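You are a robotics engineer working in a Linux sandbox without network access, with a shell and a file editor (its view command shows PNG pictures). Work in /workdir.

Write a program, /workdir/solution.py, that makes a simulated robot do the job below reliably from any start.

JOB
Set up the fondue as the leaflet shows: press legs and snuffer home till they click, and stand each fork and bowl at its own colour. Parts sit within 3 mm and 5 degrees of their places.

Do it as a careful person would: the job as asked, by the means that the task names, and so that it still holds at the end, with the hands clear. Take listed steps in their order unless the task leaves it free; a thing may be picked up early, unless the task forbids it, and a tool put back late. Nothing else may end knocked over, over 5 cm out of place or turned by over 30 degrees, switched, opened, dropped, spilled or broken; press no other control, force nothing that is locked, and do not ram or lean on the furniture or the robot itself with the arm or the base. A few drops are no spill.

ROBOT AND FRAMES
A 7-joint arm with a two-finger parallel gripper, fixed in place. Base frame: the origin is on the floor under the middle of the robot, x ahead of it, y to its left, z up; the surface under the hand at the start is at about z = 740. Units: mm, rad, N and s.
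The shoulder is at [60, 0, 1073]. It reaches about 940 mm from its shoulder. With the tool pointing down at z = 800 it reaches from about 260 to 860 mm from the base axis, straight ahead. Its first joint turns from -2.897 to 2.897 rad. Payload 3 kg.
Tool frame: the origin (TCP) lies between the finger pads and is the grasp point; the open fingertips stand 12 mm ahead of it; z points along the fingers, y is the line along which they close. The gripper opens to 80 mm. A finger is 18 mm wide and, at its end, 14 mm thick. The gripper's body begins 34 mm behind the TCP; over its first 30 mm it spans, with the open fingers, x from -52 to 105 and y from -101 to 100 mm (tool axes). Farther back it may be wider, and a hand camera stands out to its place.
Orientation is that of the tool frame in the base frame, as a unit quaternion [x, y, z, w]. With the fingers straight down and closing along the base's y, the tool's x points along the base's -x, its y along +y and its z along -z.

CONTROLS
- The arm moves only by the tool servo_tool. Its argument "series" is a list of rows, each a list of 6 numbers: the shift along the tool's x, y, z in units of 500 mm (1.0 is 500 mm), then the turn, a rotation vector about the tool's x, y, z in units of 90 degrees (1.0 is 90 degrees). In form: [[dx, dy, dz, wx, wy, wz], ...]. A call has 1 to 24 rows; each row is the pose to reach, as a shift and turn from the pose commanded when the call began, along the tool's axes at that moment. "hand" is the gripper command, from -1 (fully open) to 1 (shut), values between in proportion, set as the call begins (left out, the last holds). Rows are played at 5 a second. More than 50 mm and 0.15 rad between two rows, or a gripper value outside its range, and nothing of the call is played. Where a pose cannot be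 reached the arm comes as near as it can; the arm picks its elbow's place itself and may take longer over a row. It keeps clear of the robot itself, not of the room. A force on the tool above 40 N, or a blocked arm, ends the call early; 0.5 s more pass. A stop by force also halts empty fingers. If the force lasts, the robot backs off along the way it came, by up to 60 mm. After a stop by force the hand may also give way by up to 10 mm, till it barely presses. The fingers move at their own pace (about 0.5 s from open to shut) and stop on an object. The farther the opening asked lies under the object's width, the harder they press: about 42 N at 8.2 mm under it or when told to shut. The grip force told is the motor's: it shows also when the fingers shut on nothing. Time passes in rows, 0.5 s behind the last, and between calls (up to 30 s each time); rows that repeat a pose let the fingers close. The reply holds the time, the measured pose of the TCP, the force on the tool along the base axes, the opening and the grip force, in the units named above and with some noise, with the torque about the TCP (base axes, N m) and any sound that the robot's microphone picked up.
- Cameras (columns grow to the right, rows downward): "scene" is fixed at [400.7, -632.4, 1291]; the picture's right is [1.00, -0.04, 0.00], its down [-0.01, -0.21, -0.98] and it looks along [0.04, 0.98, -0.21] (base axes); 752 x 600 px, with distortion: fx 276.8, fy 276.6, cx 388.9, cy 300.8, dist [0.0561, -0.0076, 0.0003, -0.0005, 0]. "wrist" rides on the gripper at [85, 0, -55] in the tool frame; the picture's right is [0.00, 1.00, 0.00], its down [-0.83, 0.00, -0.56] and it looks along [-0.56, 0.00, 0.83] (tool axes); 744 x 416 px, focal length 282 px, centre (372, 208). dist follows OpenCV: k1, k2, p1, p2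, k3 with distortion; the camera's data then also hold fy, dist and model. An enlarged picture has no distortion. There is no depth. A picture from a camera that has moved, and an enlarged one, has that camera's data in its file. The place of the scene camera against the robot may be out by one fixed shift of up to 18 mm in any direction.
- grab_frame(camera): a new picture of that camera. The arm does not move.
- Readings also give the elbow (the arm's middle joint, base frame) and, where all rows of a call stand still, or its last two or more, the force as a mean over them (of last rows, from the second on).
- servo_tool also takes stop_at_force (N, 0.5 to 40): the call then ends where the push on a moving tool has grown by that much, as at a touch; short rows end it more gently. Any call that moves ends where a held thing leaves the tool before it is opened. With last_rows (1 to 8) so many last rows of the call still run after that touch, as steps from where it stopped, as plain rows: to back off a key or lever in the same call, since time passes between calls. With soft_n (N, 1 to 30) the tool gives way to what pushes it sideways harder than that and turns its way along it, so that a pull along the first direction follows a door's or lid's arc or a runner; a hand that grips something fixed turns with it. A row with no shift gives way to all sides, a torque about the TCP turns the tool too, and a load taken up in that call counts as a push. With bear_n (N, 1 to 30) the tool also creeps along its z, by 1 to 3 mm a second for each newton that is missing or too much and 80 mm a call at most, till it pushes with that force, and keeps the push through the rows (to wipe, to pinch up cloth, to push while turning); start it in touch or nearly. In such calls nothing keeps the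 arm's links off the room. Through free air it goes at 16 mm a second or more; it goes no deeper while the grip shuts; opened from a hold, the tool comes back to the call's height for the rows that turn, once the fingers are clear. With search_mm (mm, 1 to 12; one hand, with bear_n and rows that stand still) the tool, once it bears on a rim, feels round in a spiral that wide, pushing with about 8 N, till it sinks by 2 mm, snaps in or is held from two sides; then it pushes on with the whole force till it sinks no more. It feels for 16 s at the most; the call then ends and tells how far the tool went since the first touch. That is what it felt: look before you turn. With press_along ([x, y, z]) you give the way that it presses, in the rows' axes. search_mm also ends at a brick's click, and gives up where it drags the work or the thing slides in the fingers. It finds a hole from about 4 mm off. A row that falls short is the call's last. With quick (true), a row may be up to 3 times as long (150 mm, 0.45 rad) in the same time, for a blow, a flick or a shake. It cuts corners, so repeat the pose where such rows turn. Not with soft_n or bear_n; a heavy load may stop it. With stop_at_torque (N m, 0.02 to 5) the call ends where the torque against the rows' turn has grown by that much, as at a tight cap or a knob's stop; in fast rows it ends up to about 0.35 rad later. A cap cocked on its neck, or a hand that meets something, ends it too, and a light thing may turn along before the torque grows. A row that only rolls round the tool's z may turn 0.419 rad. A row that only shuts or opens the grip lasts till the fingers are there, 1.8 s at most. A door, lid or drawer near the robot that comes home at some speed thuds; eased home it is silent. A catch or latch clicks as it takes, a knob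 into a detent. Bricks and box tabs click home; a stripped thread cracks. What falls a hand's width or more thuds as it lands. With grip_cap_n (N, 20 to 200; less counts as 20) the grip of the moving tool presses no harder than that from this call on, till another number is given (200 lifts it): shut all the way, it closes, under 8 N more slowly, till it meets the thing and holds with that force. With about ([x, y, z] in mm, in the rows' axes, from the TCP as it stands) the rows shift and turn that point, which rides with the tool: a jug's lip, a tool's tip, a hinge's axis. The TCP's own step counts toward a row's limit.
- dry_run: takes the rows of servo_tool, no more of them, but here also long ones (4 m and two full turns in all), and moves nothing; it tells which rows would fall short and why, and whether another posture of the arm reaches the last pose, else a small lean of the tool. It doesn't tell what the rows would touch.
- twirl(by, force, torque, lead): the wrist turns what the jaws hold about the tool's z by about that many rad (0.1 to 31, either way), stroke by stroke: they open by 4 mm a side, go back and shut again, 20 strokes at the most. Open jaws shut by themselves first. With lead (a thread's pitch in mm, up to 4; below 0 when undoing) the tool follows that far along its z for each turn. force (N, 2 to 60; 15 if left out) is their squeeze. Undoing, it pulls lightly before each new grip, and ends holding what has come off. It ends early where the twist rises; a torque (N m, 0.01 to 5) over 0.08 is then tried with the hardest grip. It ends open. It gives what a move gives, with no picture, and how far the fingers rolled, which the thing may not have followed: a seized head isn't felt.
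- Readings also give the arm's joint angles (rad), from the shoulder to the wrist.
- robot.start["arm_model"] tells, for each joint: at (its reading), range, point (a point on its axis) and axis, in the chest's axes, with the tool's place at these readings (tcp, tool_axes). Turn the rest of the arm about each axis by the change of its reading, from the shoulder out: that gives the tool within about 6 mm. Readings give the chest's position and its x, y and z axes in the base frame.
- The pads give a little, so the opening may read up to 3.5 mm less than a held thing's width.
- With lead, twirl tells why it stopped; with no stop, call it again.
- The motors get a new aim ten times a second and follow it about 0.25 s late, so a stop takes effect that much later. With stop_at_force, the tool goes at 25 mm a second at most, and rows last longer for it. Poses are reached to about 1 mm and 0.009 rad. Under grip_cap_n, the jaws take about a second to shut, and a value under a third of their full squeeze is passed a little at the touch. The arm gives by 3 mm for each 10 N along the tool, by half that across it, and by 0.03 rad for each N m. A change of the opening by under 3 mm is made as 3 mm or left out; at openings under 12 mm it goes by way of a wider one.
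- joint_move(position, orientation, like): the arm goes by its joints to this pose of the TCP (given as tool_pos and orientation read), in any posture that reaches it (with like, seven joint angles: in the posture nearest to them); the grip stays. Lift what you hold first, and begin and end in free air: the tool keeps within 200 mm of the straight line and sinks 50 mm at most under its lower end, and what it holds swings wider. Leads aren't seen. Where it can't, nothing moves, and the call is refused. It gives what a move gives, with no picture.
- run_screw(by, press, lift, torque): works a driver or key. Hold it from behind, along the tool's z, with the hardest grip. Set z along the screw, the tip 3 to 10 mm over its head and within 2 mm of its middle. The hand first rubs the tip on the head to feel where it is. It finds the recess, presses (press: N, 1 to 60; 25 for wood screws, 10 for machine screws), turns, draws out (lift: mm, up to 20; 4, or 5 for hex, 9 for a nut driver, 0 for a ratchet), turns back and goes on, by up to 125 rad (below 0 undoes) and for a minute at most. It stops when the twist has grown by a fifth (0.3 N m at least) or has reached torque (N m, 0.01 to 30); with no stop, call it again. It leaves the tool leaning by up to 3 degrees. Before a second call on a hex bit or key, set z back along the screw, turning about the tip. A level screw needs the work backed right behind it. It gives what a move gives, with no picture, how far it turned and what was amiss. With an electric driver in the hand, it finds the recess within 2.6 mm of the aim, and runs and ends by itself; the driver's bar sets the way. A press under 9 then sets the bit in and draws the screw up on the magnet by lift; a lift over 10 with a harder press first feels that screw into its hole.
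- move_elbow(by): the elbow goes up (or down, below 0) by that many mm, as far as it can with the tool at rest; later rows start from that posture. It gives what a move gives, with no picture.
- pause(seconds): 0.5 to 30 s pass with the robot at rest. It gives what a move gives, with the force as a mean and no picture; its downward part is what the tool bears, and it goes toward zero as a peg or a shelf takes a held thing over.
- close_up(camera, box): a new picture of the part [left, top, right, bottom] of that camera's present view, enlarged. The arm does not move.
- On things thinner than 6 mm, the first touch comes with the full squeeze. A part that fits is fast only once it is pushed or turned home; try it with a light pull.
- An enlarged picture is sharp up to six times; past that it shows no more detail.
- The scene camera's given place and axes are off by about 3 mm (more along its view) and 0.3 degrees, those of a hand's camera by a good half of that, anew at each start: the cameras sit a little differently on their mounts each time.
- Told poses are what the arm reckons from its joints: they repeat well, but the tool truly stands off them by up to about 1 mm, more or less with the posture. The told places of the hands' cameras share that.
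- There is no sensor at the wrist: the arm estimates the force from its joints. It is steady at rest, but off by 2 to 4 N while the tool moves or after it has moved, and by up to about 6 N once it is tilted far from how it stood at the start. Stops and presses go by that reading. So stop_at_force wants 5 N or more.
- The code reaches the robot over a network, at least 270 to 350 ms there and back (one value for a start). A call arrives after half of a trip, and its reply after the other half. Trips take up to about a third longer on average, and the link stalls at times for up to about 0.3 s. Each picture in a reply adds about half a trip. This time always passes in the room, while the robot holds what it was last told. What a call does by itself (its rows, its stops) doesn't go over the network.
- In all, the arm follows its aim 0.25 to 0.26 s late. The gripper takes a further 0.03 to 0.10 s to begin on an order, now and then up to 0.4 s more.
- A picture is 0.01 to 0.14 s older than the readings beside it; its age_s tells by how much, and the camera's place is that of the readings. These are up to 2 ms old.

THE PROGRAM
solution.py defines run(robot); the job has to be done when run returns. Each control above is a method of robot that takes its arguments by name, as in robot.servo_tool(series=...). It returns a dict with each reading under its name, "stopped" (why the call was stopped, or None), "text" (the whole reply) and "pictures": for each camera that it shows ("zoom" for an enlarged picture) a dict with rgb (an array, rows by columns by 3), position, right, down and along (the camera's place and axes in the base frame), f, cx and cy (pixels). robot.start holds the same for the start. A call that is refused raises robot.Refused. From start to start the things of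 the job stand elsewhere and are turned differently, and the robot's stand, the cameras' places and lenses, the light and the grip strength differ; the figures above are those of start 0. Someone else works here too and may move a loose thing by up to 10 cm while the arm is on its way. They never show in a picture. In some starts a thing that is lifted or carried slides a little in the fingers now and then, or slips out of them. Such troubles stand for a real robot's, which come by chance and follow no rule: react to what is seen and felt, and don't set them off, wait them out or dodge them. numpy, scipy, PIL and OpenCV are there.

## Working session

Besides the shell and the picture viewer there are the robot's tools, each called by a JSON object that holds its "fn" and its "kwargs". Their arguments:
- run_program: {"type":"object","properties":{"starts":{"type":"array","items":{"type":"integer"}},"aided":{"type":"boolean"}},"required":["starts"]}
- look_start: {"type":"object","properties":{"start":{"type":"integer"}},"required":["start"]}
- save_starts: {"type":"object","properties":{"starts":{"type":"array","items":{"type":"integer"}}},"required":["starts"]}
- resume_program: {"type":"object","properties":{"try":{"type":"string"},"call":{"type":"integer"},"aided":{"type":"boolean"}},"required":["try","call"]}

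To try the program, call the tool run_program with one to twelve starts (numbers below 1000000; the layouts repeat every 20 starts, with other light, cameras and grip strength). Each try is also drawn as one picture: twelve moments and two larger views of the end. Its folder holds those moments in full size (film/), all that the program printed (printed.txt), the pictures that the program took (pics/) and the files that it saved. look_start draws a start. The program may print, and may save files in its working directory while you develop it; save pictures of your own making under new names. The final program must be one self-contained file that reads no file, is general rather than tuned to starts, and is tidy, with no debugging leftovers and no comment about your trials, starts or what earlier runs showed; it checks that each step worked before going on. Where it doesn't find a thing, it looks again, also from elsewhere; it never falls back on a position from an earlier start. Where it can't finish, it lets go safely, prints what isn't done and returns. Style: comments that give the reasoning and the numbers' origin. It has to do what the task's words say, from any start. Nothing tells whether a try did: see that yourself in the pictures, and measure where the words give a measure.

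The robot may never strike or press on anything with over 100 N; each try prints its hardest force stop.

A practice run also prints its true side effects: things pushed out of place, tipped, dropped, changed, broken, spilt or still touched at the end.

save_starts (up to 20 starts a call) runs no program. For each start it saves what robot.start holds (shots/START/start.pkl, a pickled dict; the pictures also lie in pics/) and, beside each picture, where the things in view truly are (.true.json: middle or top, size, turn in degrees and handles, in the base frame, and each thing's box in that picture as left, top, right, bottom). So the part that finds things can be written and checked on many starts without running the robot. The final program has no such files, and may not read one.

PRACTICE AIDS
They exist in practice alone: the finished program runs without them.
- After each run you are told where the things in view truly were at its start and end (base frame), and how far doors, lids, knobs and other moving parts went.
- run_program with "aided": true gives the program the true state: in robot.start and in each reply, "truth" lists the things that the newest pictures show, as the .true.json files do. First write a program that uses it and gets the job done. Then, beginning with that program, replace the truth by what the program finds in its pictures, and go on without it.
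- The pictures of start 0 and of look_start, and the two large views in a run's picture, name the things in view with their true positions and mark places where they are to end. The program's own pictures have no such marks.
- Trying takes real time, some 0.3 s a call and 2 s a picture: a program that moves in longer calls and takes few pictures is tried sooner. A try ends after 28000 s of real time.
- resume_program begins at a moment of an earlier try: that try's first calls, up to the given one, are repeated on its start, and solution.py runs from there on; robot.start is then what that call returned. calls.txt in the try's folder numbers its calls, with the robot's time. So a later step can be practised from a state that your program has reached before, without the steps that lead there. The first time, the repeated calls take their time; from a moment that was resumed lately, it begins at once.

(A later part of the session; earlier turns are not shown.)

{"fn": "resume_program", "kwargs": {"try": "012_start3", "call": 214}}

```text
start 3: the program ran to its end; ended at 2540 s after 1418 calls; force stops 0; side effects: none; picture: runs/022_start3/film.png
truly, at the start (base frame, mm): fondue board middle [467.0, 325.0, 777.0], turned -45.0 degrees; fondue burner middle [651.0, -49.0, 761.0], turned -45.0 degrees; pot ring middle [575.0, 76.0, 756.0], turned -45.0 degrees; fondue pot middle [699.0, 190.0, 781.0], turned -45.0 degrees; fondue fork middle [144.0, 606.0, 764.0], turned -43.0 degrees; fondue fork middle [166.0, 585.0, 764.0], turned -43.0 degrees; fondue fork middle [189.0, 563.0, 764.0], turned -43.0 degrees; fondue fork middle [211.0, 542.0, 764.0], turned -43.0 degrees; fondue fork middle [234.0, 521.0, 764.0], turned -43.0 degrees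; fondue fork middle [256.0, 499.0, 764.0], turned -43.0 degrees; sauce bowl middle [232.0, 385.0, 762.0], turned -43.0 degrees; sauce bowl middle [301.0, 458.0, 762.0], turned -43.0 degrees; sauce bowl middle [370.0, 530.0, 762.0], turned -43.0 degrees; burner snuffer middle [714.0, 14.0, 757.0], turned -45.0 degrees; stove leg middle [759.0, 90.0, 786.0], turned -45.0 degrees; stove leg middle [790.0, 59.0, 786.0], turned -45.0 degrees
truly, at the end (base frame, mm): fondue board middle [470.0, 325.0, 777.0], turned -46.0 degrees; fondue burner middle [470.0, 325.0, 777.0], turned -40.0 degrees; pot ring middle [470.0, 325.0, 842.0], turned -46.0 degrees; fondue pot middle [471.0, 324.0, 878.0], turned -46.0 degrees; fondue fork middle [452.0, 441.0, 865.0], turned 16.0 degrees; fondue fork middle [496.0, 439.0, 865.0], turned 40.0 degrees; fondue fork middle [538.0, 420.0, 865.0], turned 35.0 degrees; fondue fork middle [569.0, 388.0, 865.0], turned 42.0 degrees; fondue fork middle [585.0, 347.0, 865.0], turned 27.0 degrees; fondue fork middle [585.0, 301.0, 865.0], turned 0.0 degrees; sauce bowl middle [364.0, 318.0, 778.0], turned -44.0 degrees; sauce bowl middle [394.0, 251.0, 778.0], turned 16.0 degrees; sauce bowl middle [457.0, 218.0, 778.0], turned -91.0 degrees; burner snuffer middle [470.0, 325.0, 800.0], turned -47.0 degrees; stove leg middle [532.0, 323.0, 803.0], turned -49.0 degrees; stove leg middle [408.0, 326.0, 803.0], turned -46.0 degrees
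0.6 0.2 0.2]
[1399 3350s]   at seat True off [0.6 0.1 0.2] lean 0.1
[1399 3350s]   SITS pot True off [0.6 0.1 0.2]
[1402 3353s]    see white fork v1402 (98.3 69.5 20.0 lean 0.8 yaw 49) score 0.78 moved [ 2.4  0.1 -0. ]
[1402 3353s]   at seat True off [ 1. -0. -0.] lean 0.8 tip [ 2.4  0.1 -0. ] top in tool [-72.5 -98.4  71.7] tcp-tip 100.4
[1402 3353s]   SITS white fork True off [ 1. -0. -0.]
[1404 3356s]    see purple fork v1404 (63.5 100.5 20.0 lean 0.1 yaw 68) score 0.84 moved [0.6 1.6 0. ]
[1404 3356s]   at seat True off [0.4 1.6 0. ] lean 0.1 tip [0.6 1.6 0. ] top in tool [-103.8  -65.8   60. ] tcp-tip 66.1
[1404 3356s]   SITS purple fork True off [0.4 1.6 0. ]
[1406 3358s]    see yellow fork v1406 (23.1 117.0 19.8 lean 0.0 yaw 79) score 0.83 moved [ 1.2  0.4 -0.2]
[1406 3358s]   at seat True off [ 1.2  0.4 -0.2] lean 0.0 tip [ 1.2  0.4 -0.2] top in tool [-120.2  -25.8   54.2] tcp-tip 26.0
[1406 3358s]   SITS yellow fork True off [ 1.2  0.4 -0.2]
[1408 3360s]    see green fork v1408 (-21.6 117.4 19.1 lean 0.1 yaw 76) score 0.73 moved [ 1.8  0.4 -0.9]
[1408 3360s]   at seat True off [ 1.8  0.6 -0.9] lean 0.1 tip [ 1.8  0.4 -0.9] top in tool [-121.9   18.9   54.2] tcp-tip -18.6
[1408 3360s]   SITS green fork True off [ 1.8  0.6 -0.9]
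[1410 3362s]    see blue fork v1410 (-64.1 100.6 19.8 lean 0.0 yaw 67) score 0.75 moved [ 1.3  1.  -0.2]
[1410 3362s]   at seat True off [ 1.2  0.9 -0.2] lean 0.0 tip [ 1.3  1.  -0.2] top in tool [-106.1   61.5   59.3] tcp-tip -61.4
[1410 3362s]   SITS blue fork True off [ 1.2  0.9 -0.2]
[1412 3365s]    see red fork v1412 (-95.8 69.5 20.1 lean 0.2 yaw 37) score 0.72 moved [1.9 0.7 0.1]
[1412 3365s]   at seat True off [1.8 1.1 0.1] lean 0.2 tip [1.9 0.7 0.1] top in tool [-77.9  94.4  69.3] tcp-tip -93.7
[1412 3365s]   SITS red fork True off [1.8 1.1 0.1]
[1414 3367s]    see green bowl v1414 (68.7 -81.3 19.7 lean 0.4 yaw -59) score 0.96 moved [ 0.3 -0.4 -0.3]
[1414 3367s]   at seat True off [ 0.2 -0.4 -0.3] lean 0.4
[1414 3367s]   SITS green bowl True off [ 0.2 -0.4 -0.3]
[1416 3370s]    see yellow bowl v1416 (0.1 -104.2 19.7 lean 0.5 yaw 61) score 0.96 moved [ 1.4  1.2 -0.3]
[1416 3370s]   at seat True off [ 1.5  1.3 -0.3] lean 0.5
[1416 3370s]   SITS yellow bowl True off [ 1.5  1.3 -0.3]
[1418 3372s]    see red bowl v1418 (-68.6 -79.0 19.6 lean 0.4 yaw 0) score 0.95 moved [ 1.2  1.8 -0.4]
[1418 3372s]   at seat True off [ 1.3  1.7 -0.4] lean 0.4
[1418 3372s]   SITS red bowl True off [ 1.3  1.7 -0.4]
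[1418 3372s] END cpu 217
```

```bash
cd /workdir; grep -E 'MISHAP|SITS|PLAN|^[a-z]|thud|passed its' runs/022*/printed.txt | cut -c1-140 | head -70
```

```text
[7 29s] PLAN pot (260.2 67.3 4.1 lean 0.1 yaw -0) 0.3s cost 0.95 grip 0.00 pick (259.6 3.5 72.1 lean 177.0 yaw 180) end (-0.0 -63.9 200.0 le
[26 74s]   SITS pot True off [ 1.3  0.5 -0.4]
[26 81s] PLAN white fork (-275.2 80.7 24.5 lean 89.9 yaw 2) 6.8s cost 9.83 grip 0.25 pick (-270.4 -93.2 26.8 lean 160.1 yaw -88) end (95.1 6
[51 178s]   SITS white fork True off [ 0.9 -8.3 -0.6]
[51 179s] PLAN purple fork (-308.9 78.3 23.7 lean 89.9 yaw 2) 0.5s cost 7.54 grip 0.25 pick (-302.8 -95.6 26.0 lean 160.1 yaw -88) end (62.4
[78 262s]   SITS purple fork True off [ 5.1 -6.  -0.4]
[78 262s] PLAN yellow fork (-339.7 78.0 23.4 lean 89.9 yaw 2) 0.4s cost 8.10 grip 0.25 pick (-333.7 -95.9 25.8 lean 160.1 yaw -88) end (20.5
[100 338s]   SITS yellow fork True off [ 6.1 -6.4  0.1]
[100 339s] PLAN green fork (-370.4 76.6 23.9 lean 89.7 yaw 2) 0.7s cost 7.90 grip 0.25 pick (-364.8 -97.3 26.7 lean 158.9 yaw -85) end (-24.
[122 414s]   SITS green fork True off [ 2.5 -4.4  0.1]
[122 417s] PLAN blue fork (-403.0 75.8 22.6 lean 89.8 yaw 2) 2.6s cost 8.58 grip 0.25 pick (-395.7 -98.0 25.3 lean 160.2 yaw -88) end (-66.1
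[147 505s]   SITS blue fork True off [ 4.8 -6.4 -0.5]
[147 506s] PLAN red fork (-432.8 74.5 24.5 lean 89.9 yaw 2) 0.7s cost 2.22 grip 0.25 pick (-427.0 -99.4 26.6 lean 155.2 yaw -83) end (-98.2 
[169 573s]   SITS red fork True off [-1.3  6.6 -0.5]
[169 573s] PLANR red fork (-95.4 65.9 19.8 lean 4.8 yaw 37) 0.3s cost 0.19 (-108.5 76.4 220.1 lean 175.2 yaw 51)
[187 621s]   SITS red fork True off [ 0.1 -0.7 -0.2]
[187 621s] PLANR blue fork (-65.8 100.1 20.1 lean 5.4 yaw 68) 0.3s cost 1.38 (-47.2 96.1 220.2 lean 174.6 yaw 58)
[221 694s]   SITS blue fork False off [-5.7 -2.6 -0.3]
[221 694s] PLANR blue fork (-63.2 100.9 20.1 lean 4.6 yaw 68) 0.4s cost 3.33 (-69.4 85.9 220.4 lean 175.4 yaw 178)
[246 745s]   SITS blue fork False off [ 5.4 -6.6 -0.2]
[246 745s] PLANR blue fork (-66.3 100.4 20.3 lean 5.9 yaw 67) 0.3s cost 1.40 (-46.0 96.0 220.2 lean 174.1 yaw -122)
[278 817s]   SITS blue fork False off [-6.  -1.6  0.1]
[278 817s] PLANR blue fork (-63.3 101.3 20.5 lean 4.8 yaw 67) 0.3s cost 3.28 (-71.1 86.5 220.8 lean 175.2 yaw 12)
[305 870s]   SITS blue fork False off [ 4.8 -3.5  0.1]
[305 870s] PLANR blue fork (-62.7 99.2 20.2 lean 2.4 yaw 67) 0.3s cost 2.60 (-54.4 100.6 221.0 lean 177.6 yaw 59)
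[337 940s]   SITS blue fork False off [3.8 1.9 0.3]
[337 940s] PLANR blue fork (-63.3 99.4 20.4 lean 2.0 yaw 69) 0.3s cost 0.75 (-62.5 106.3 221.3 lean 178.0 yaw -111)
[364 1000s]   SITS blue fork False off [ 7.3  2.5 -0.1]
[364 1000s] PLANR green fork (-21.8 115.4 20.3 lean 2.7 yaw 75) 0.3s cost 3.26 (-12.6 113.1 221.1 lean 177.3 yaw 36)
[395 1059s]   SITS green fork False off [3.2 0.8 0.2]
[395 1060s] PLANR green fork (-21.6 116.6 20.2 lean 1.2 yaw 73) 0.4s cost 3.82 (-20.2 120.5 221.2 lean 178.8 yaw 33)
[420 1113s]   SITS green fork False off [ 7.4  1.  -0.2]
[420 1114s] PLANR green fork (-22.4 114.4 20.2 lean 4.7 yaw 74) 0.4s cost 2.07 (-13.9 128.4 220.5 lean 175.3 yaw -31)
[450 1180s]   SITS green fork False off [ 6.4 -6.8 -0.3]
[450 1180s] PLANR green fork (-24.4 117.0 20.3 lean 6.2 yaw 74) 0.3s cost 3.20 (-2.8 114.2 220.2 lean 173.8 yaw 43)
[468 1225s]   SITS green fork True off [ 0.4 -0.9  0.1]
[468 1225s] PLANR yellow fork (20.4 115.8 21.3 lean 6.2 yaw 82) 0.3s cost 2.68 (42.1 115.2 221.2 lean 173.8 yaw 88)
[506 1318s]   SITS yellow fork False off [-3.2 -6.2  0.3]
[506 1318s] PLANR yellow fork (23.3 118.3 20.7 lean 5.0 yaw 83) 0.3s cost 0.02 (25.9 100.9 220.9 lean 175.0 yaw -172)
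[530 1380s]   SITS yellow fork False off [-4.6  5.6 -0.8]
[530 1380s] PLANR yellow fork (26.6 116.6 19.8 lean 6.2 yaw 82) 0.2s cost 8.25 (5.0 116.5 219.7 lean 173.8 yaw -130)
[568 1478s]   SITS yellow fork False off [-5.8 -1.3 -0. ]
[568 1478s] PLANR yellow fork (24.6 118.3 20.4 lean 5.0 yaw 82) 0.2s cost 0.02 (14.6 104.0 220.6 lean 175.0 yaw -35)
[597 1541s]   SITS yellow fork False off [ 8. -7.  0.]
[597 1542s] PLANR yellow fork (21.6 116.8 20.7 lean 6.3 yaw 79) 0.3s cost 2.70 (43.7 116.3 220.4 lean 173.7 yaw 89)
[640 1651s]   SITS yellow fork False off [8.2 2.7 0.1]
[640 1651s] PLANR yellow fork (23.9 115.0 20.5 lean 4.9 yaw 79) 0.3s cost 0.29 (28.6 131.3 220.7 lean 175.1 yaw -16)
[668 1718s]   SITS yellow fork False off [ 8.2 -7.6 -0.5]
[668 1718s] PLANR purple fork (64.0 101.1 20.4 lean 4.9 yaw 67) 0.3s cost 4.75 (80.2 95.2 220.7 lean 175.1 yaw -70)
[701 1800s]   SITS purple fork False off [-1.8 -7.4 -0.1]
[701 1800s] PLANR purple fork (66.0 101.2 20.3 lean 5.0 yaw 67) 0.3s cost 3.20 (70.3 84.3 220.5 lean 175.0 yaw -26)
[724 1852s]   SITS purple fork True off [ 1.1 -0.4  0. ]
[724 1853s] PLANR white fork (94.4 69.1 20.5 lean 6.2 yaw 53) 0.4s cost 0.74 (111.7 56.1 220.3 lean 173.8 yaw 53)
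[747 1901s]   SITS white fork False off [-5.8 -2.  -0.1]
[747 1902s] PLANR white fork (99.5 69.2 20.3 lean 4.9 yaw 53) 0.3s cost 0.59 (88.8 55.7 220.5 lean 175.1 yaw -38)
[778 1970s]   SITS white fork False off [ 1.2  6.9 -0.5]
[778 1971s] PLANR white fork (101.2 66.1 20.1 lean 6.2 yaw 52) 0.3s cost 7.60 (84.8 80.1 220.0 lean 173.8 yaw 89)
[805 2026s]   SITS white fork False off [-5.5 -3.  -0.3]
[805 2026s] PLANR white fork (99.3 69.2 20.1 lean 4.8 yaw 53) 0.3s cost 0.26 (90.9 54.8 220.4 lean 175.2 yaw -30)
[831 2084s]   SITS white fork False off [ 1.5  3.5 -0.1]
[831 2084s] PLANR white fork (98.6 68.2 20.0 lean 2.4 yaw 53) 0.3s cost 3.80 (92.2 74.0 220.9 lean 177.6 yaw 88)
[854 2138s]   SITS white fork True off [1.5 0.5 0.4]
[854 2141s] PLAN green bowl (-215.9 76.1 4.4 lean 0.2 yaw 2) 3.0s cost 6.73 grip 0.50 pick (-219.7 74.9 33.4 lean 149.9 yaw -163) end (71.3 
[867 2167s] MISHAP in take it is not between the fingers
green bowl: it is not between the fingers
[879 2189s] PLAN green bowl (-274.1 85.7 5.6 lean 0.5 yaw -10) 2.8s cost 4.76 grip 0.50 pick (-270.4 83.7 34.6 lean 149.8 yaw -25) end (69.2
[906 2256s]   SITS green bowl True off [ 0.  -1.5 -0.3]
[906 2260s] PLAN yellow bowl (-213.5 -27.8 4.3 lean 0.1 yaw 1) 4.0s cost 5.20 grip 1.50 pick (-217.5 -27.3 33.3 lean 133.9 yaw -7) end (-2.4
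[927 2314s]   SITS yellow bowl True off [ 1.3 -0.5 -0.1]
[927 2317s] PLAN red bowl (-208.9 -127.4 4.2 lean 0.0 yaw -0) 2.5s cost 4.58 grip 1.50 pick (-212.1 -129.9 33.2 lean 134.0 yaw 37) end (-71.
```

```bash
cd /workdir && grep -E 'PLANR|at seat|held' runs/022*/printed.txt | awk '/PLANR/{f=1} f' | sed 's/at seat True off//; s/top in tool/top/' | cut -c1-140 | head -120
```

```text
[169 573s] PLANR red fork (-95.4 65.9 19.8 lean 4.8 yaw 37) 0.3s cost 0.19 (-108.5 76.4 220.1 lean 175.2 yaw 51)
[173 580s]    [-0.8  6.9 -0.2] lean 4.8 tip [ 0.5 -1.7  0.1] top [ 0.5 -5.9 70.3] tcp-tip -16.7
[177 587s]    [-1.   6.6 -0.4] lean 4.8 tip [ 0.1 -2.1 -0. ] top [-0.8 -0.2 -0.7] tcp-tip -16.5
[178 591s]   took gap 11.9 held [-0.7  0.  -0.6]
[181 601s]    held red fork v181 shift [-1.8 -0.2 -0. ] turn [0.  0.2 0. ] score 0.66 (-96.5 67.3 21.7 lean 0.2 yaw 37)
[183 611s]    [-0.6 -0.9 -0.2] lean 0.5 tip [ 0.  -0.2 -0.1] top [-1.4  1.4  1.3] tcp-tip -0.3
[187 621s]    [ 0.1 -0.7 -0.2] lean 0.1 tip [ 0.  -0.6 -0.2] top [-0.1  0.7 35.7] tcp-tip -0.7
[187 621s] PLANR blue fork (-65.8 100.1 20.1 lean 5.4 yaw 68) 0.3s cost 1.38 (-47.2 96.1 220.2 lean 174.6 yaw 58)
[191 626s]    [ 5.2 -6.2 -0. ] lean 5.6 tip [-0.2  2.4  0.5] top [ 2.4  6.  69.8] tcp-tip 18.2
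[194 633s]    [ 4.9 -6.3 -0.3] lean 5.6 tip [-0.6  2.2  0.2] top [ 0.1 -0.2  0.4] tcp-tip 18.6
[196 637s]   took gap 11.9 held [-0.4  0.   0.3]
[202 654s]    held blue fork v202 shift [-1.2 -0.3  0.2] turn [-0.1  0.2  0.5] score 0.68 (-62.8 98.8 21.2 lean 0.1 yaw 68)
[204 659s]    held blue fork v204 shift [-0.1 -0.   0.1] turn [-0.1  0.   0.5] score 0.62 (-62.8 99.9 20.9 lean 0.2 yaw 68)
[207 667s]    held blue fork v207 shift [ 0.1  0.  -0.1] turn [-0.  -0.1  0.5] score 0.66 (-63.3 100.0 21.9 lean 0.3 yaw 68)
[209 673s]    [-5.9 -2.8 -0.1] lean 4.6 tip [1.9 0.3 0.2] top [-15.5   1.6   2.8] tcp-tip 0.5
[213 678s]    [-5.7 -2.6 -0.2] lean 4.6 tip [2.1 0.7 0.1] top [-15.    1.6  36.6] tcp-tip 0.9
[221 694s]    [-5.7 -2.6 -0.3] lean 4.6 tip [2.2 0.6 0.1] top [12.  -8.9 17.3] tcp-tip -7.3
[221 694s] PLANR blue fork (-63.2 100.9 20.1 lean 4.6 yaw 68) 0.4s cost 3.33 (-69.4 85.9 220.4 lean 175.4 yaw 178)
[225 699s]    [-5.5 -2.7  0.2] lean 4.8 tip [2.7 0.2 0.6] top [ 2.1 -4.9 68.7] tcp-tip -15.7
[228 706s]    [-5.4 -2.6 -0.2] lean 4.8 tip [2.9 0.7 0.2] top [ 0.5 -0.1 -0.5] tcp-tip -15.7
[229 710s]   took gap 11.5 held [ 0.3  0.  -0.5]
[235 725s]    held blue fork v235 shift [-0.5 -0.2  0.1] turn [0.  0.2 0.2] score 0.66 (-64.2 99.9 21.2 lean 0.2 yaw 67)
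[237 730s]    [ 5.7 -7.  -0.5] lean 5.8 tip [-0.   1.8  0.1] top [-18.3  -3.4   1.9] tcp-tip -0.1
[241 736s]    [ 5.6 -6.9 -0.5] lean 5.9 tip [-0.2  2.1  0.1] top [-18.3  -2.6  35.6] tcp-tip -0.7
[246 745s]    [ 5.4 -6.6 -0.2] lean 5.9 tip [-0.4  2.5  0.3] top [ -9.8 -10.4  16.2] tcp-tip -10.3
[246 745s] PLANR blue fork (-66.3 100.4 20.3 lean 5.9 yaw 67) 0.3s cost 1.40 (-46.0 96.0 220.2 lean 174.1 yaw -122)
[250 750s]    [ 6.  -6.9 -0.3] lean 5.8 tip [0.5 2.1 0.3] top [-2.8 -7.5 69.8] tcp-tip -18.5
[254 758s]    [ 6.  -6.7 -1.1] lean 5.9 tip [ 0.2  2.3 -0.6] top [-0.7  0.8 -0.1] tcp-tip -20.2
[256 762s]   took gap 11.9 held [-0.1  0.   0.4]
[261 778s]    held blue fork v261 shift [-0.  -0.2 -0.2] turn [-0.1 -0.  -0.4] score 0.80 (-64.3 98.9 21.9 lean 0.3 yaw 68)
[263 785s]    [-1.1  1.7 -0.3] lean 1.1 tip [ 0.1  0.2 -0.3] top [0.8 4.1 1.9] tcp-tip -0.6
[266 795s]    [ 2.3 -2.4 -0.5] lean 2.0 tip [-0.1  0.3 -0.5] top [-4.1 -4.6  2.2] tcp-tip -1.6
[269 804s]    [-5.9 -1.4 -0.1] lean 4.7 tip [2.4 1.2 0.2] top [12.5 -1.1  2.2] tcp-tip -0.1
[273 809s]    [-5.9 -1.6 -0.3] lean 4.7 tip [2.3 1.  0. ] top [12.5 -1.4 36.1] tcp-tip 0.1
[278 817s]    [-6.  -1.6  0.1] lean 4.8 tip [2.4 1.  0.5] top [32.8  6.4 22.8] tcp-tip 9.6
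[278 817s] PLANR blue fork (-63.3 101.3 20.5 lean 4.8 yaw 67) 0.3s cost 3.28 (-71.1 86.5 220.8 lean 175.2 yaw 12)
[282 823s]    [-6.4 -1.4  0.1] lean 4.7 tip [1.7 1.5 0.4] top [-3.6  4.7 69.2] tcp-tip 12.7
[286 830s]    [-6.4 -1.2 -0.2] lean 4.8 tip [1.8 1.7 0.2] top [-0.6  0.2  0.6] tcp-tip 13.0
[287 833s]   took gap 11.9 held [-0.8  0.   0.7]
[291 844s]    held blue fork v291 shift [-2.1 -0.2  0.5] turn [ 0.3  0.2 -0.1] score 0.71 (-64.1 100.6 20.7 lean 0.6 yaw 69)
[294 850s]    held blue fork v294 shift [-0.7  0.   0.4] turn [-0.  -0.2  0.7] score 0.72 (-64.4 98.9 21.4 lean 0.5 yaw 68)
[296 857s]    [ 3.2 -2.1 -0.2] lean 3.0 tip [-1.1  1.1 -0.1] top [ 4.9 -0.6  3.3] tcp-tip 1.5
[300 863s]    [ 4.1 -3.  -0.3] lean 2.7 tip [ 0.  -0.1 -0.1] top [ 5.7 -0.4 37.2] tcp-tip 1.0
[305 870s]    [ 4.8 -3.5  0.1] lean 2.4 tip [ 1.3 -0.9  0.2] top [13.4  3.4 17. ] tcp-tip 4.2
[305 870s] PLANR blue fork (-62.7 99.2 20.2 lean 2.4 yaw 67) 0.3s cost 2.60 (-54.4 100.6 221.0 lean 177.6 yaw 59)
[309 876s]    [ 4.2 -3.1  0.1] lean 2.5 tip [ 0.5 -0.3  0.2] top [ 1.8  2.4 69.6] tcp-tip 6.7
[312 882s]    [ 4.1 -3.4 -0.3] lean 2.5 tip [ 0.5 -0.6 -0.2] top [-1.2  0.   0.3] tcp-tip 6.8
[314 885s]   took gap 11.9 held [0.  0.  0.6]
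[320 901s]    held blue fork v320 shift [-1.  -0.3 -0.6] turn [-0.1 -0.1  0.1] score 0.68 (-63.5 99.6 22.5 lean 0.2 yaw 67)
[322 907s]    [ 4.6 -1.5 -0.1] lean 2.0 tip [ 1.1 -0.2 -0.1] top [5.8 5.  2.7] tcp-tip -1.0
[325 919s]    [3.7 1.9 0.1] lean 2.0 tip [ 0.7 -0.3  0.1] top [ 7.  -0.5  2.8] tcp-tip -2.3
[329 924s]    [3.7 1.9 0.2] lean 1.9 tip [ 1.  -0.3  0.3] top [ 6.3 -0.8 35.7] tcp-tip -2.1
[337 940s]    [3.8 1.9 0.3] lean 2.0 tip [ 1.  -0.3  0.4] top [10.7  2.3 17.2] tcp-tip 4.5
[337 940s] PLANR blue fork (-63.3 99.4 20.4 lean 2.0 yaw 69) 0.3s cost 0.75 (-62.5 106.3 221.3 lean 178.0 yaw -111)
[341 947s]    [ 4.2  2.2 -0.4] lean 2.0 tip [ 1.4 -0.2 -0.3] top [-3.2  0.4 70.5] tcp-tip 1.7
[345 955s]    [ 4.1  2.1 -0.3] lean 2.0 tip [ 1.3 -0.2 -0.2] top [-0.2 -0.6 -0.1] tcp-tip 2.7
[347 960s]   took gap 11.9 held [0.4 0.  0.1]
[350 968s]    held blue fork v350 shift [-0.2 -0.2  0.2] turn [-0.1  0.1 -0.5] score 0.75 (-64.1 98.7 21.3 lean 0.2 yaw 68)
[352 976s]    [ 2.  -2.2 -0.4] lean 1.5 tip [ 0.2 -0.2 -0.4] top [-1.2 -5.1  2.1] tcp-tip 0.3
[355 985s]    [ 7.5  2.4 -0.8] lean 5.1 tip [-1.2 -0.8 -0.4] top [-15.7  -0.9   2.8] tcp-tip 0.3
[359 990s]    [ 7.5  2.5 -0.5] lean 4.7 tip [-0.7 -0.5 -0.2] top [-15.7  -1.4  36.6] tcp-tip 0.8
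[364 1000s]    [ 7.3  2.5 -0.1] lean 4.6 tip [-0.5 -0.4  0.2] top [-7.  -9.  15.9] tcp-tip -6.8
[364 1000s] PLANR green fork (-21.8 115.4 20.3 lean 2.7 yaw 75) 0.3s cost 3.26 (-12.6 113.1 221.1 lean 177.3 yaw 36)
[368 1005s]    [ 2.9 -4.6  0.1] lean 3.0 tip [0.3 0.3 0.3] top [ 3.1  2.8 69.7] tcp-tip 8.4
[372 1012s]    [ 2.8 -4.7 -0.3] lean 2.9 tip [ 0.4  0.  -0.1] top [0.5 0.6 0.6] tcp-tip 7.5
[373 1015s]   took gap 11.9 held [0.3 0.  0.6]
[378 1027s]    held green fork v378 shift [-2.1 -0.2  0.3] turn [-0.1  0.4  0.3] score 0.66 (-21.7 115.6 20.9 lean 0.6 yaw 74)
[380 1033s]    held green fork v380 shift [-0.2  0.   0.1] turn [0.1 0.2 0. ] score 0.64 (-21.3 117.0 21.4 lean 0.3 yaw 74)
[381 1035s]    held green fork v381 shift [-0.4  0.   0.2] turn [-0.   0.2  0.4] score 0.67 (-21.1 117.3 21.1 lean 0.3 yaw 74)
[383 1040s]    [ 2.9  0.8 -0.2] lean 1.1 tip [ 1.1 -0.1 -0.2] top [ 2.  -3.   2.5] tcp-tip 0.6
[387 1046s]    [ 3.   0.8 -0.2] lean 1.1 tip [ 1.2 -0.2 -0.2] top [ 2.5 -2.9 36.8] tcp-tip 0.5
[395 1059s]    [3.2 0.8 0.2] lean 1.2 tip [ 1.2 -0.1  0.2] top [11.3  0.8 17.3] tcp-tip 3.0
[395 1060s] PLANR green fork (-21.6 116.6 20.2 lean 1.2 yaw 73) 0.4s cost 3.82 (-20.2 120.5 221.2 lean 178.8 yaw 33)
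[399 1066s]    [ 2.9  0.7 -0.2] lean 1.2 tip [ 1.  -0.3 -0.1] top [ 1.4 -0.6 70.9] tcp-tip -3.2
[402 1072s]    [2.8 0.7 0.1] lean 1.3 tip [ 0.7 -0.3  0.1] top [-0.5  0.2  0.7] tcp-tip -2.9
[403 1075s]   took gap 11.9 held [-0.6  0.   0.8]
[406 1081s]    held green fork v406 shift [-2.  -0.3  0.6] turn [-0.2  0.4 -0.5] score 0.64 (-21.9 115.6 21.3 lean 0.5 yaw 73)
[408 1089s]    [ 1.  -2.7 -0.1] lean 1.4 tip [ 0.  -0.3 -0. ] top [2.8 4.3 2.7] tcp-tip -0.3
[411 1099s]    [6.3 1.2 0.2] lean 3.8 tip [-0.4 -0.8  0.5] top [11.7 -4.6  2.5] tcp-tip -1.8
[415 1104s]    [7.6 0.9 0.3] lean 4.7 tip [-0.8 -1.   0.7] top [14.5 -5.3 36.7] tcp-tip -2.1
[420 1113s]    [ 7.4  1.  -0.2] lean 4.7 tip [-0.9 -1.1  0.2] top [12.5  6.1 18.6] tcp-tip 9.7
[420 1114s] PLANR green fork (-22.4 114.4 20.2 lean 4.7 yaw 74) 0.4s cost 2.07 (-13.9 128.4 220.5 lean 175.3 yaw -31)
[424 1122s]    [ 7.4  1.6 -0. ] lean 4.6 tip [-0.9 -0.1  0.3] top [ 0.1 -5.4 70.3] tcp-tip -16.6
[427 1129s]    [ 7.3  1.7 -0.4] lean 4.6 tip [-1.  -0.2 -0. ] top [-0.  -0.2  0.1] tcp-tip -16.0
[428 1132s]   took gap 11.9 held [-0.1  0.   0.4]
[433 1148s]    held green fork v433 shift [-1.8 -0.1  0.6] turn [0.  0.5 0.1] score 0.69 (-21.4 116.1 21.6 lean 0.7 yaw 73)
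[435 1153s]    held green fork v435 shift [-0.5  0.   0.3] turn [-0.   0.3  0.5] score 0.71 (-21.0 115.3 21.1 lean 0.2 yaw 73)
[439 1162s]    held green fork v439 shift [-0.5  0.   0.3] turn [ 0.   0.3 -0.1] score 0.68 (-21.0 115.7 21.4 lean 0.5 yaw 73)
[441 1167s]    [ 6.2 -5.9 -1.5] lean 5.8 tip [-0.4  2.4 -0.9] top [14.8 -8.7  3.9] tcp-tip 0.3
[445 1173s]    [ 6.4 -6.5 -0.6] lean 6.2 tip [-0.5  2.5 -0. ] top [16.1 -9.5 37.5] tcp-tip 0.9
[450 1180s]    [ 6.4 -6.8 -0.3] lean 6.2 tip [-0.5  2.2  0.3] top [19.8  6.  18.6] tcp-tip 7.2
[450 1180s] PLANR green fork (-24.4 117.0 20.3 lean 6.2 yaw 74) 0.3s cost 3.20 (-2.8 114.2 220.2 lean 173.8 yaw 43)
[454 1185s]    [ 6.2 -6.5 -0.1] lean 6.4 tip [-1.   2.6  0.5] top [ 4.8  5.4 70.1] tcp-tip 17.1
[458 1193s]    [ 6.2 -6.5 -0.3] lean 6.4 tip [-0.7  2.8  0.4] top [ 0.5  0.7 -0.2] tcp-tip 16.6
[459 1196s]   took gap 11.9 held [ 0.5  0.  -0.3]
[462 1206s]    held green fork v462 shift [-2.  -0.3  0.6] turn [-0.3  0.2 -0.2] score 0.70 (-21.8 115.8 21.2 lean 0.3 yaw 75)
[464 1215s]    [ 0.4 -0.4 -0.2] lean 0.0 tip [ 0.4 -0.3 -0.2] top [0.8 0.  1.5] tcp-tip 0.1
[468 1225s]    [ 0.4 -0.9  0.1] lean 0.1 tip [ 0.4 -0.7  0.1] top [ 1.   1.1 34.8] tcp-tip -0.8
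[468 1225s] PLANR yellow fork (20.4 115.8 21.3 lean 6.2 yaw 82) 0.3s cost 2.68 (42.1 115.2 221.2 lean 173.8 yaw 88)
[472 1230s]    [ 6.4 -6.4 -0.5] lean 6.5 tip [-1.3  2.5  0.2] top [-0.2  8.6 70.6] tcp-tip 21.9
[475 1237s]    [ 6.6 -6.5 -0.5] lean 6.5 tip [-1.2  2.4  0.1] top [-0.4  1.3  1.2] tcp-tip 21.6
[477 1242s]   took gap 11.5 held [0.2 0.  1.6]
[483 1262s]    held yellow fork v483 shift [-0.6 -0.2 -0.2] turn [-0.1 -0.1  0.1] score 0.76 (24.0 115.3 21.7 lean 0.1 yaw 82)
[486 1272s]    held yellow fork v486 shift [-0.1 -0.   0. ] turn [-0.   0.1 -0.1] score 0.78 (23.9 117.2 21.9 lean 0.1 yaw 83)
[489 1283s]    held yellow fork v489 shift [ 0.1  0.  -0.1] turn [ 0.1 -0.1 -0. ] score 0.77 (22.7 116.6 20.6 lean 0.2 yaw 82)
[491 1290s]    [-3.  -0.1  0.1] lean 2.3 tip [1.2 0.5 0.1] top [-6.3 -4.   2.1] tcp-tip -0.8
[494 1296s]    [-3.  -6.5 -0.2] lean 5.1 tip [2.6 1.  0.2] top [-15.8   2.9   2.8] tcp-tip -0.1
[498 1302s]    [-3.5 -6.4 -0.3] lean 5.2 tip [2.2 1.1 0.2] top [-16.3   3.   37.1] tcp-tip -0.0
[506 1318s]    [-3.2 -6.2  0.3] lean 5.0 tip [2.3 1.1 0.7] top [10.3 -9.3 16.3] tcp-tip -8.0
[506 1318s] PLANR yellow fork (23.3 118.3 20.7 lean 5.0 yaw 83) 0.3s cost 0.02 (25.9 100.9 220.9 lean 175.0 yaw -172)
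[510 1323s]    [-3.1 -6.8 -0.3] lean 4.8 tip [2.3 0.  0.1] top [ 0.3 -5.9 69.3] tcp-tip -17.1
[513 1330s]    [-3.1 -7.1 -0.3] lean 4.7 tip [ 2.4 -0.4  0. ] top [ 0.5 -0.2 -0. ] tcp-tip -16.3
[514 1333s]   took gap 11.9 held [0.6 0.  0.3]
[517 1344s]    held yellow fork v517 shift [-0.2 -0.3  0.2] turn [-0.3  0.2  0.5] score 0.75 (21.7 117.1 21.0 lean 0.4 yaw 83)
[519 1352s]    held yellow fork v519 shift [-0.1 -0.   0.1] turn [-0.1  0.   0.6] score 0.73 (22.7 116.5 21.9 lean 0.1 yaw 83)
[521 1364s]    [-4.2  5.5 -0.9] lean 6.0 tip [ 3.5 -2.3 -0.3] top [17.   3.2  3.8] tcp-tip 0.1
[525 1370s]   at seat False off [-4.2  5.5 -0.9] lean 6.0 tip [ 3.5 -2.3 -0.3] top [16.5  3.4 37.7] tcp-tip -0.1
[530 1380s]    [-4.6  5.6 -0.8] lean 6.2 tip [ 3.4 -2.4 -0.2] top [31.1 10.1 22.2] tcp-tip 11.6
[530 1380s] PLANR yellow fork (26.6 116.6 19.8 lean 6.2 yaw 82) 0.2s cost 8.25 (5.0 116.5 219.7 lean 173.8 yaw -130)
[534 1386s]    [-4.   5.5 -0.9] lean 6.3 tip [ 4.2 -2.6 -0.3] top [ 4.4  6.7 69.2] tcp-tip 16.1
```

```bash
cd /workdir && cat dev/mont.py | head -20; cd runs/022_start3 && python3 - <<'E'
import cv2,numpy as np
ims=[cv2.imread('ov%03d.jpg'%n) for n in (402,406,408,483)]
print([i.shape for i in ims])
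cv2.imwrite('/tmp/m.png',np.vstack([np.hstack(ims[:2]),np.hstack(ims[2:])]))
E
```

```text
import sys,glob
from PIL import Image, ImageDraw
def mont(fs,out,cols=2,rot=0,scale=1.0):
    ims=[Image.open(f).convert('RGB').rotate(rot) for f in fs]
    w=int(max(i.size[0] for i in ims)*scale);h=int(max(i.size[1] for i in ims)*scale)
    M=Image.new('RGB',(w*cols,h*((len(fs)+cols-1)//cols)))
    for i,(f,im) in enumerate(zip(fs,ims)):
        if scale!=1: im=im.resize((int(im.size[0]*scale),int(im.size[1]*scale)),Image.LANCZOS)
        ImageDraw.Draw(im).text((3,3),f.split('/')[-1],fill=(255,0,255))
        M.paste(im,((i%cols)*w,(i//cols)*h))
    M.save(out)
if __name__=='__main__':
    out=sys.argv[1];cols=int(sys.argv[2]);rot=int(sys.argv[3]);scale=float(sys.argv[4])
    mont(sys.argv[5:],out,cols,rot,scale)
[(416, 744, 3), (416, 744, 3), (416, 744, 3), (416, 744, 3)]
```

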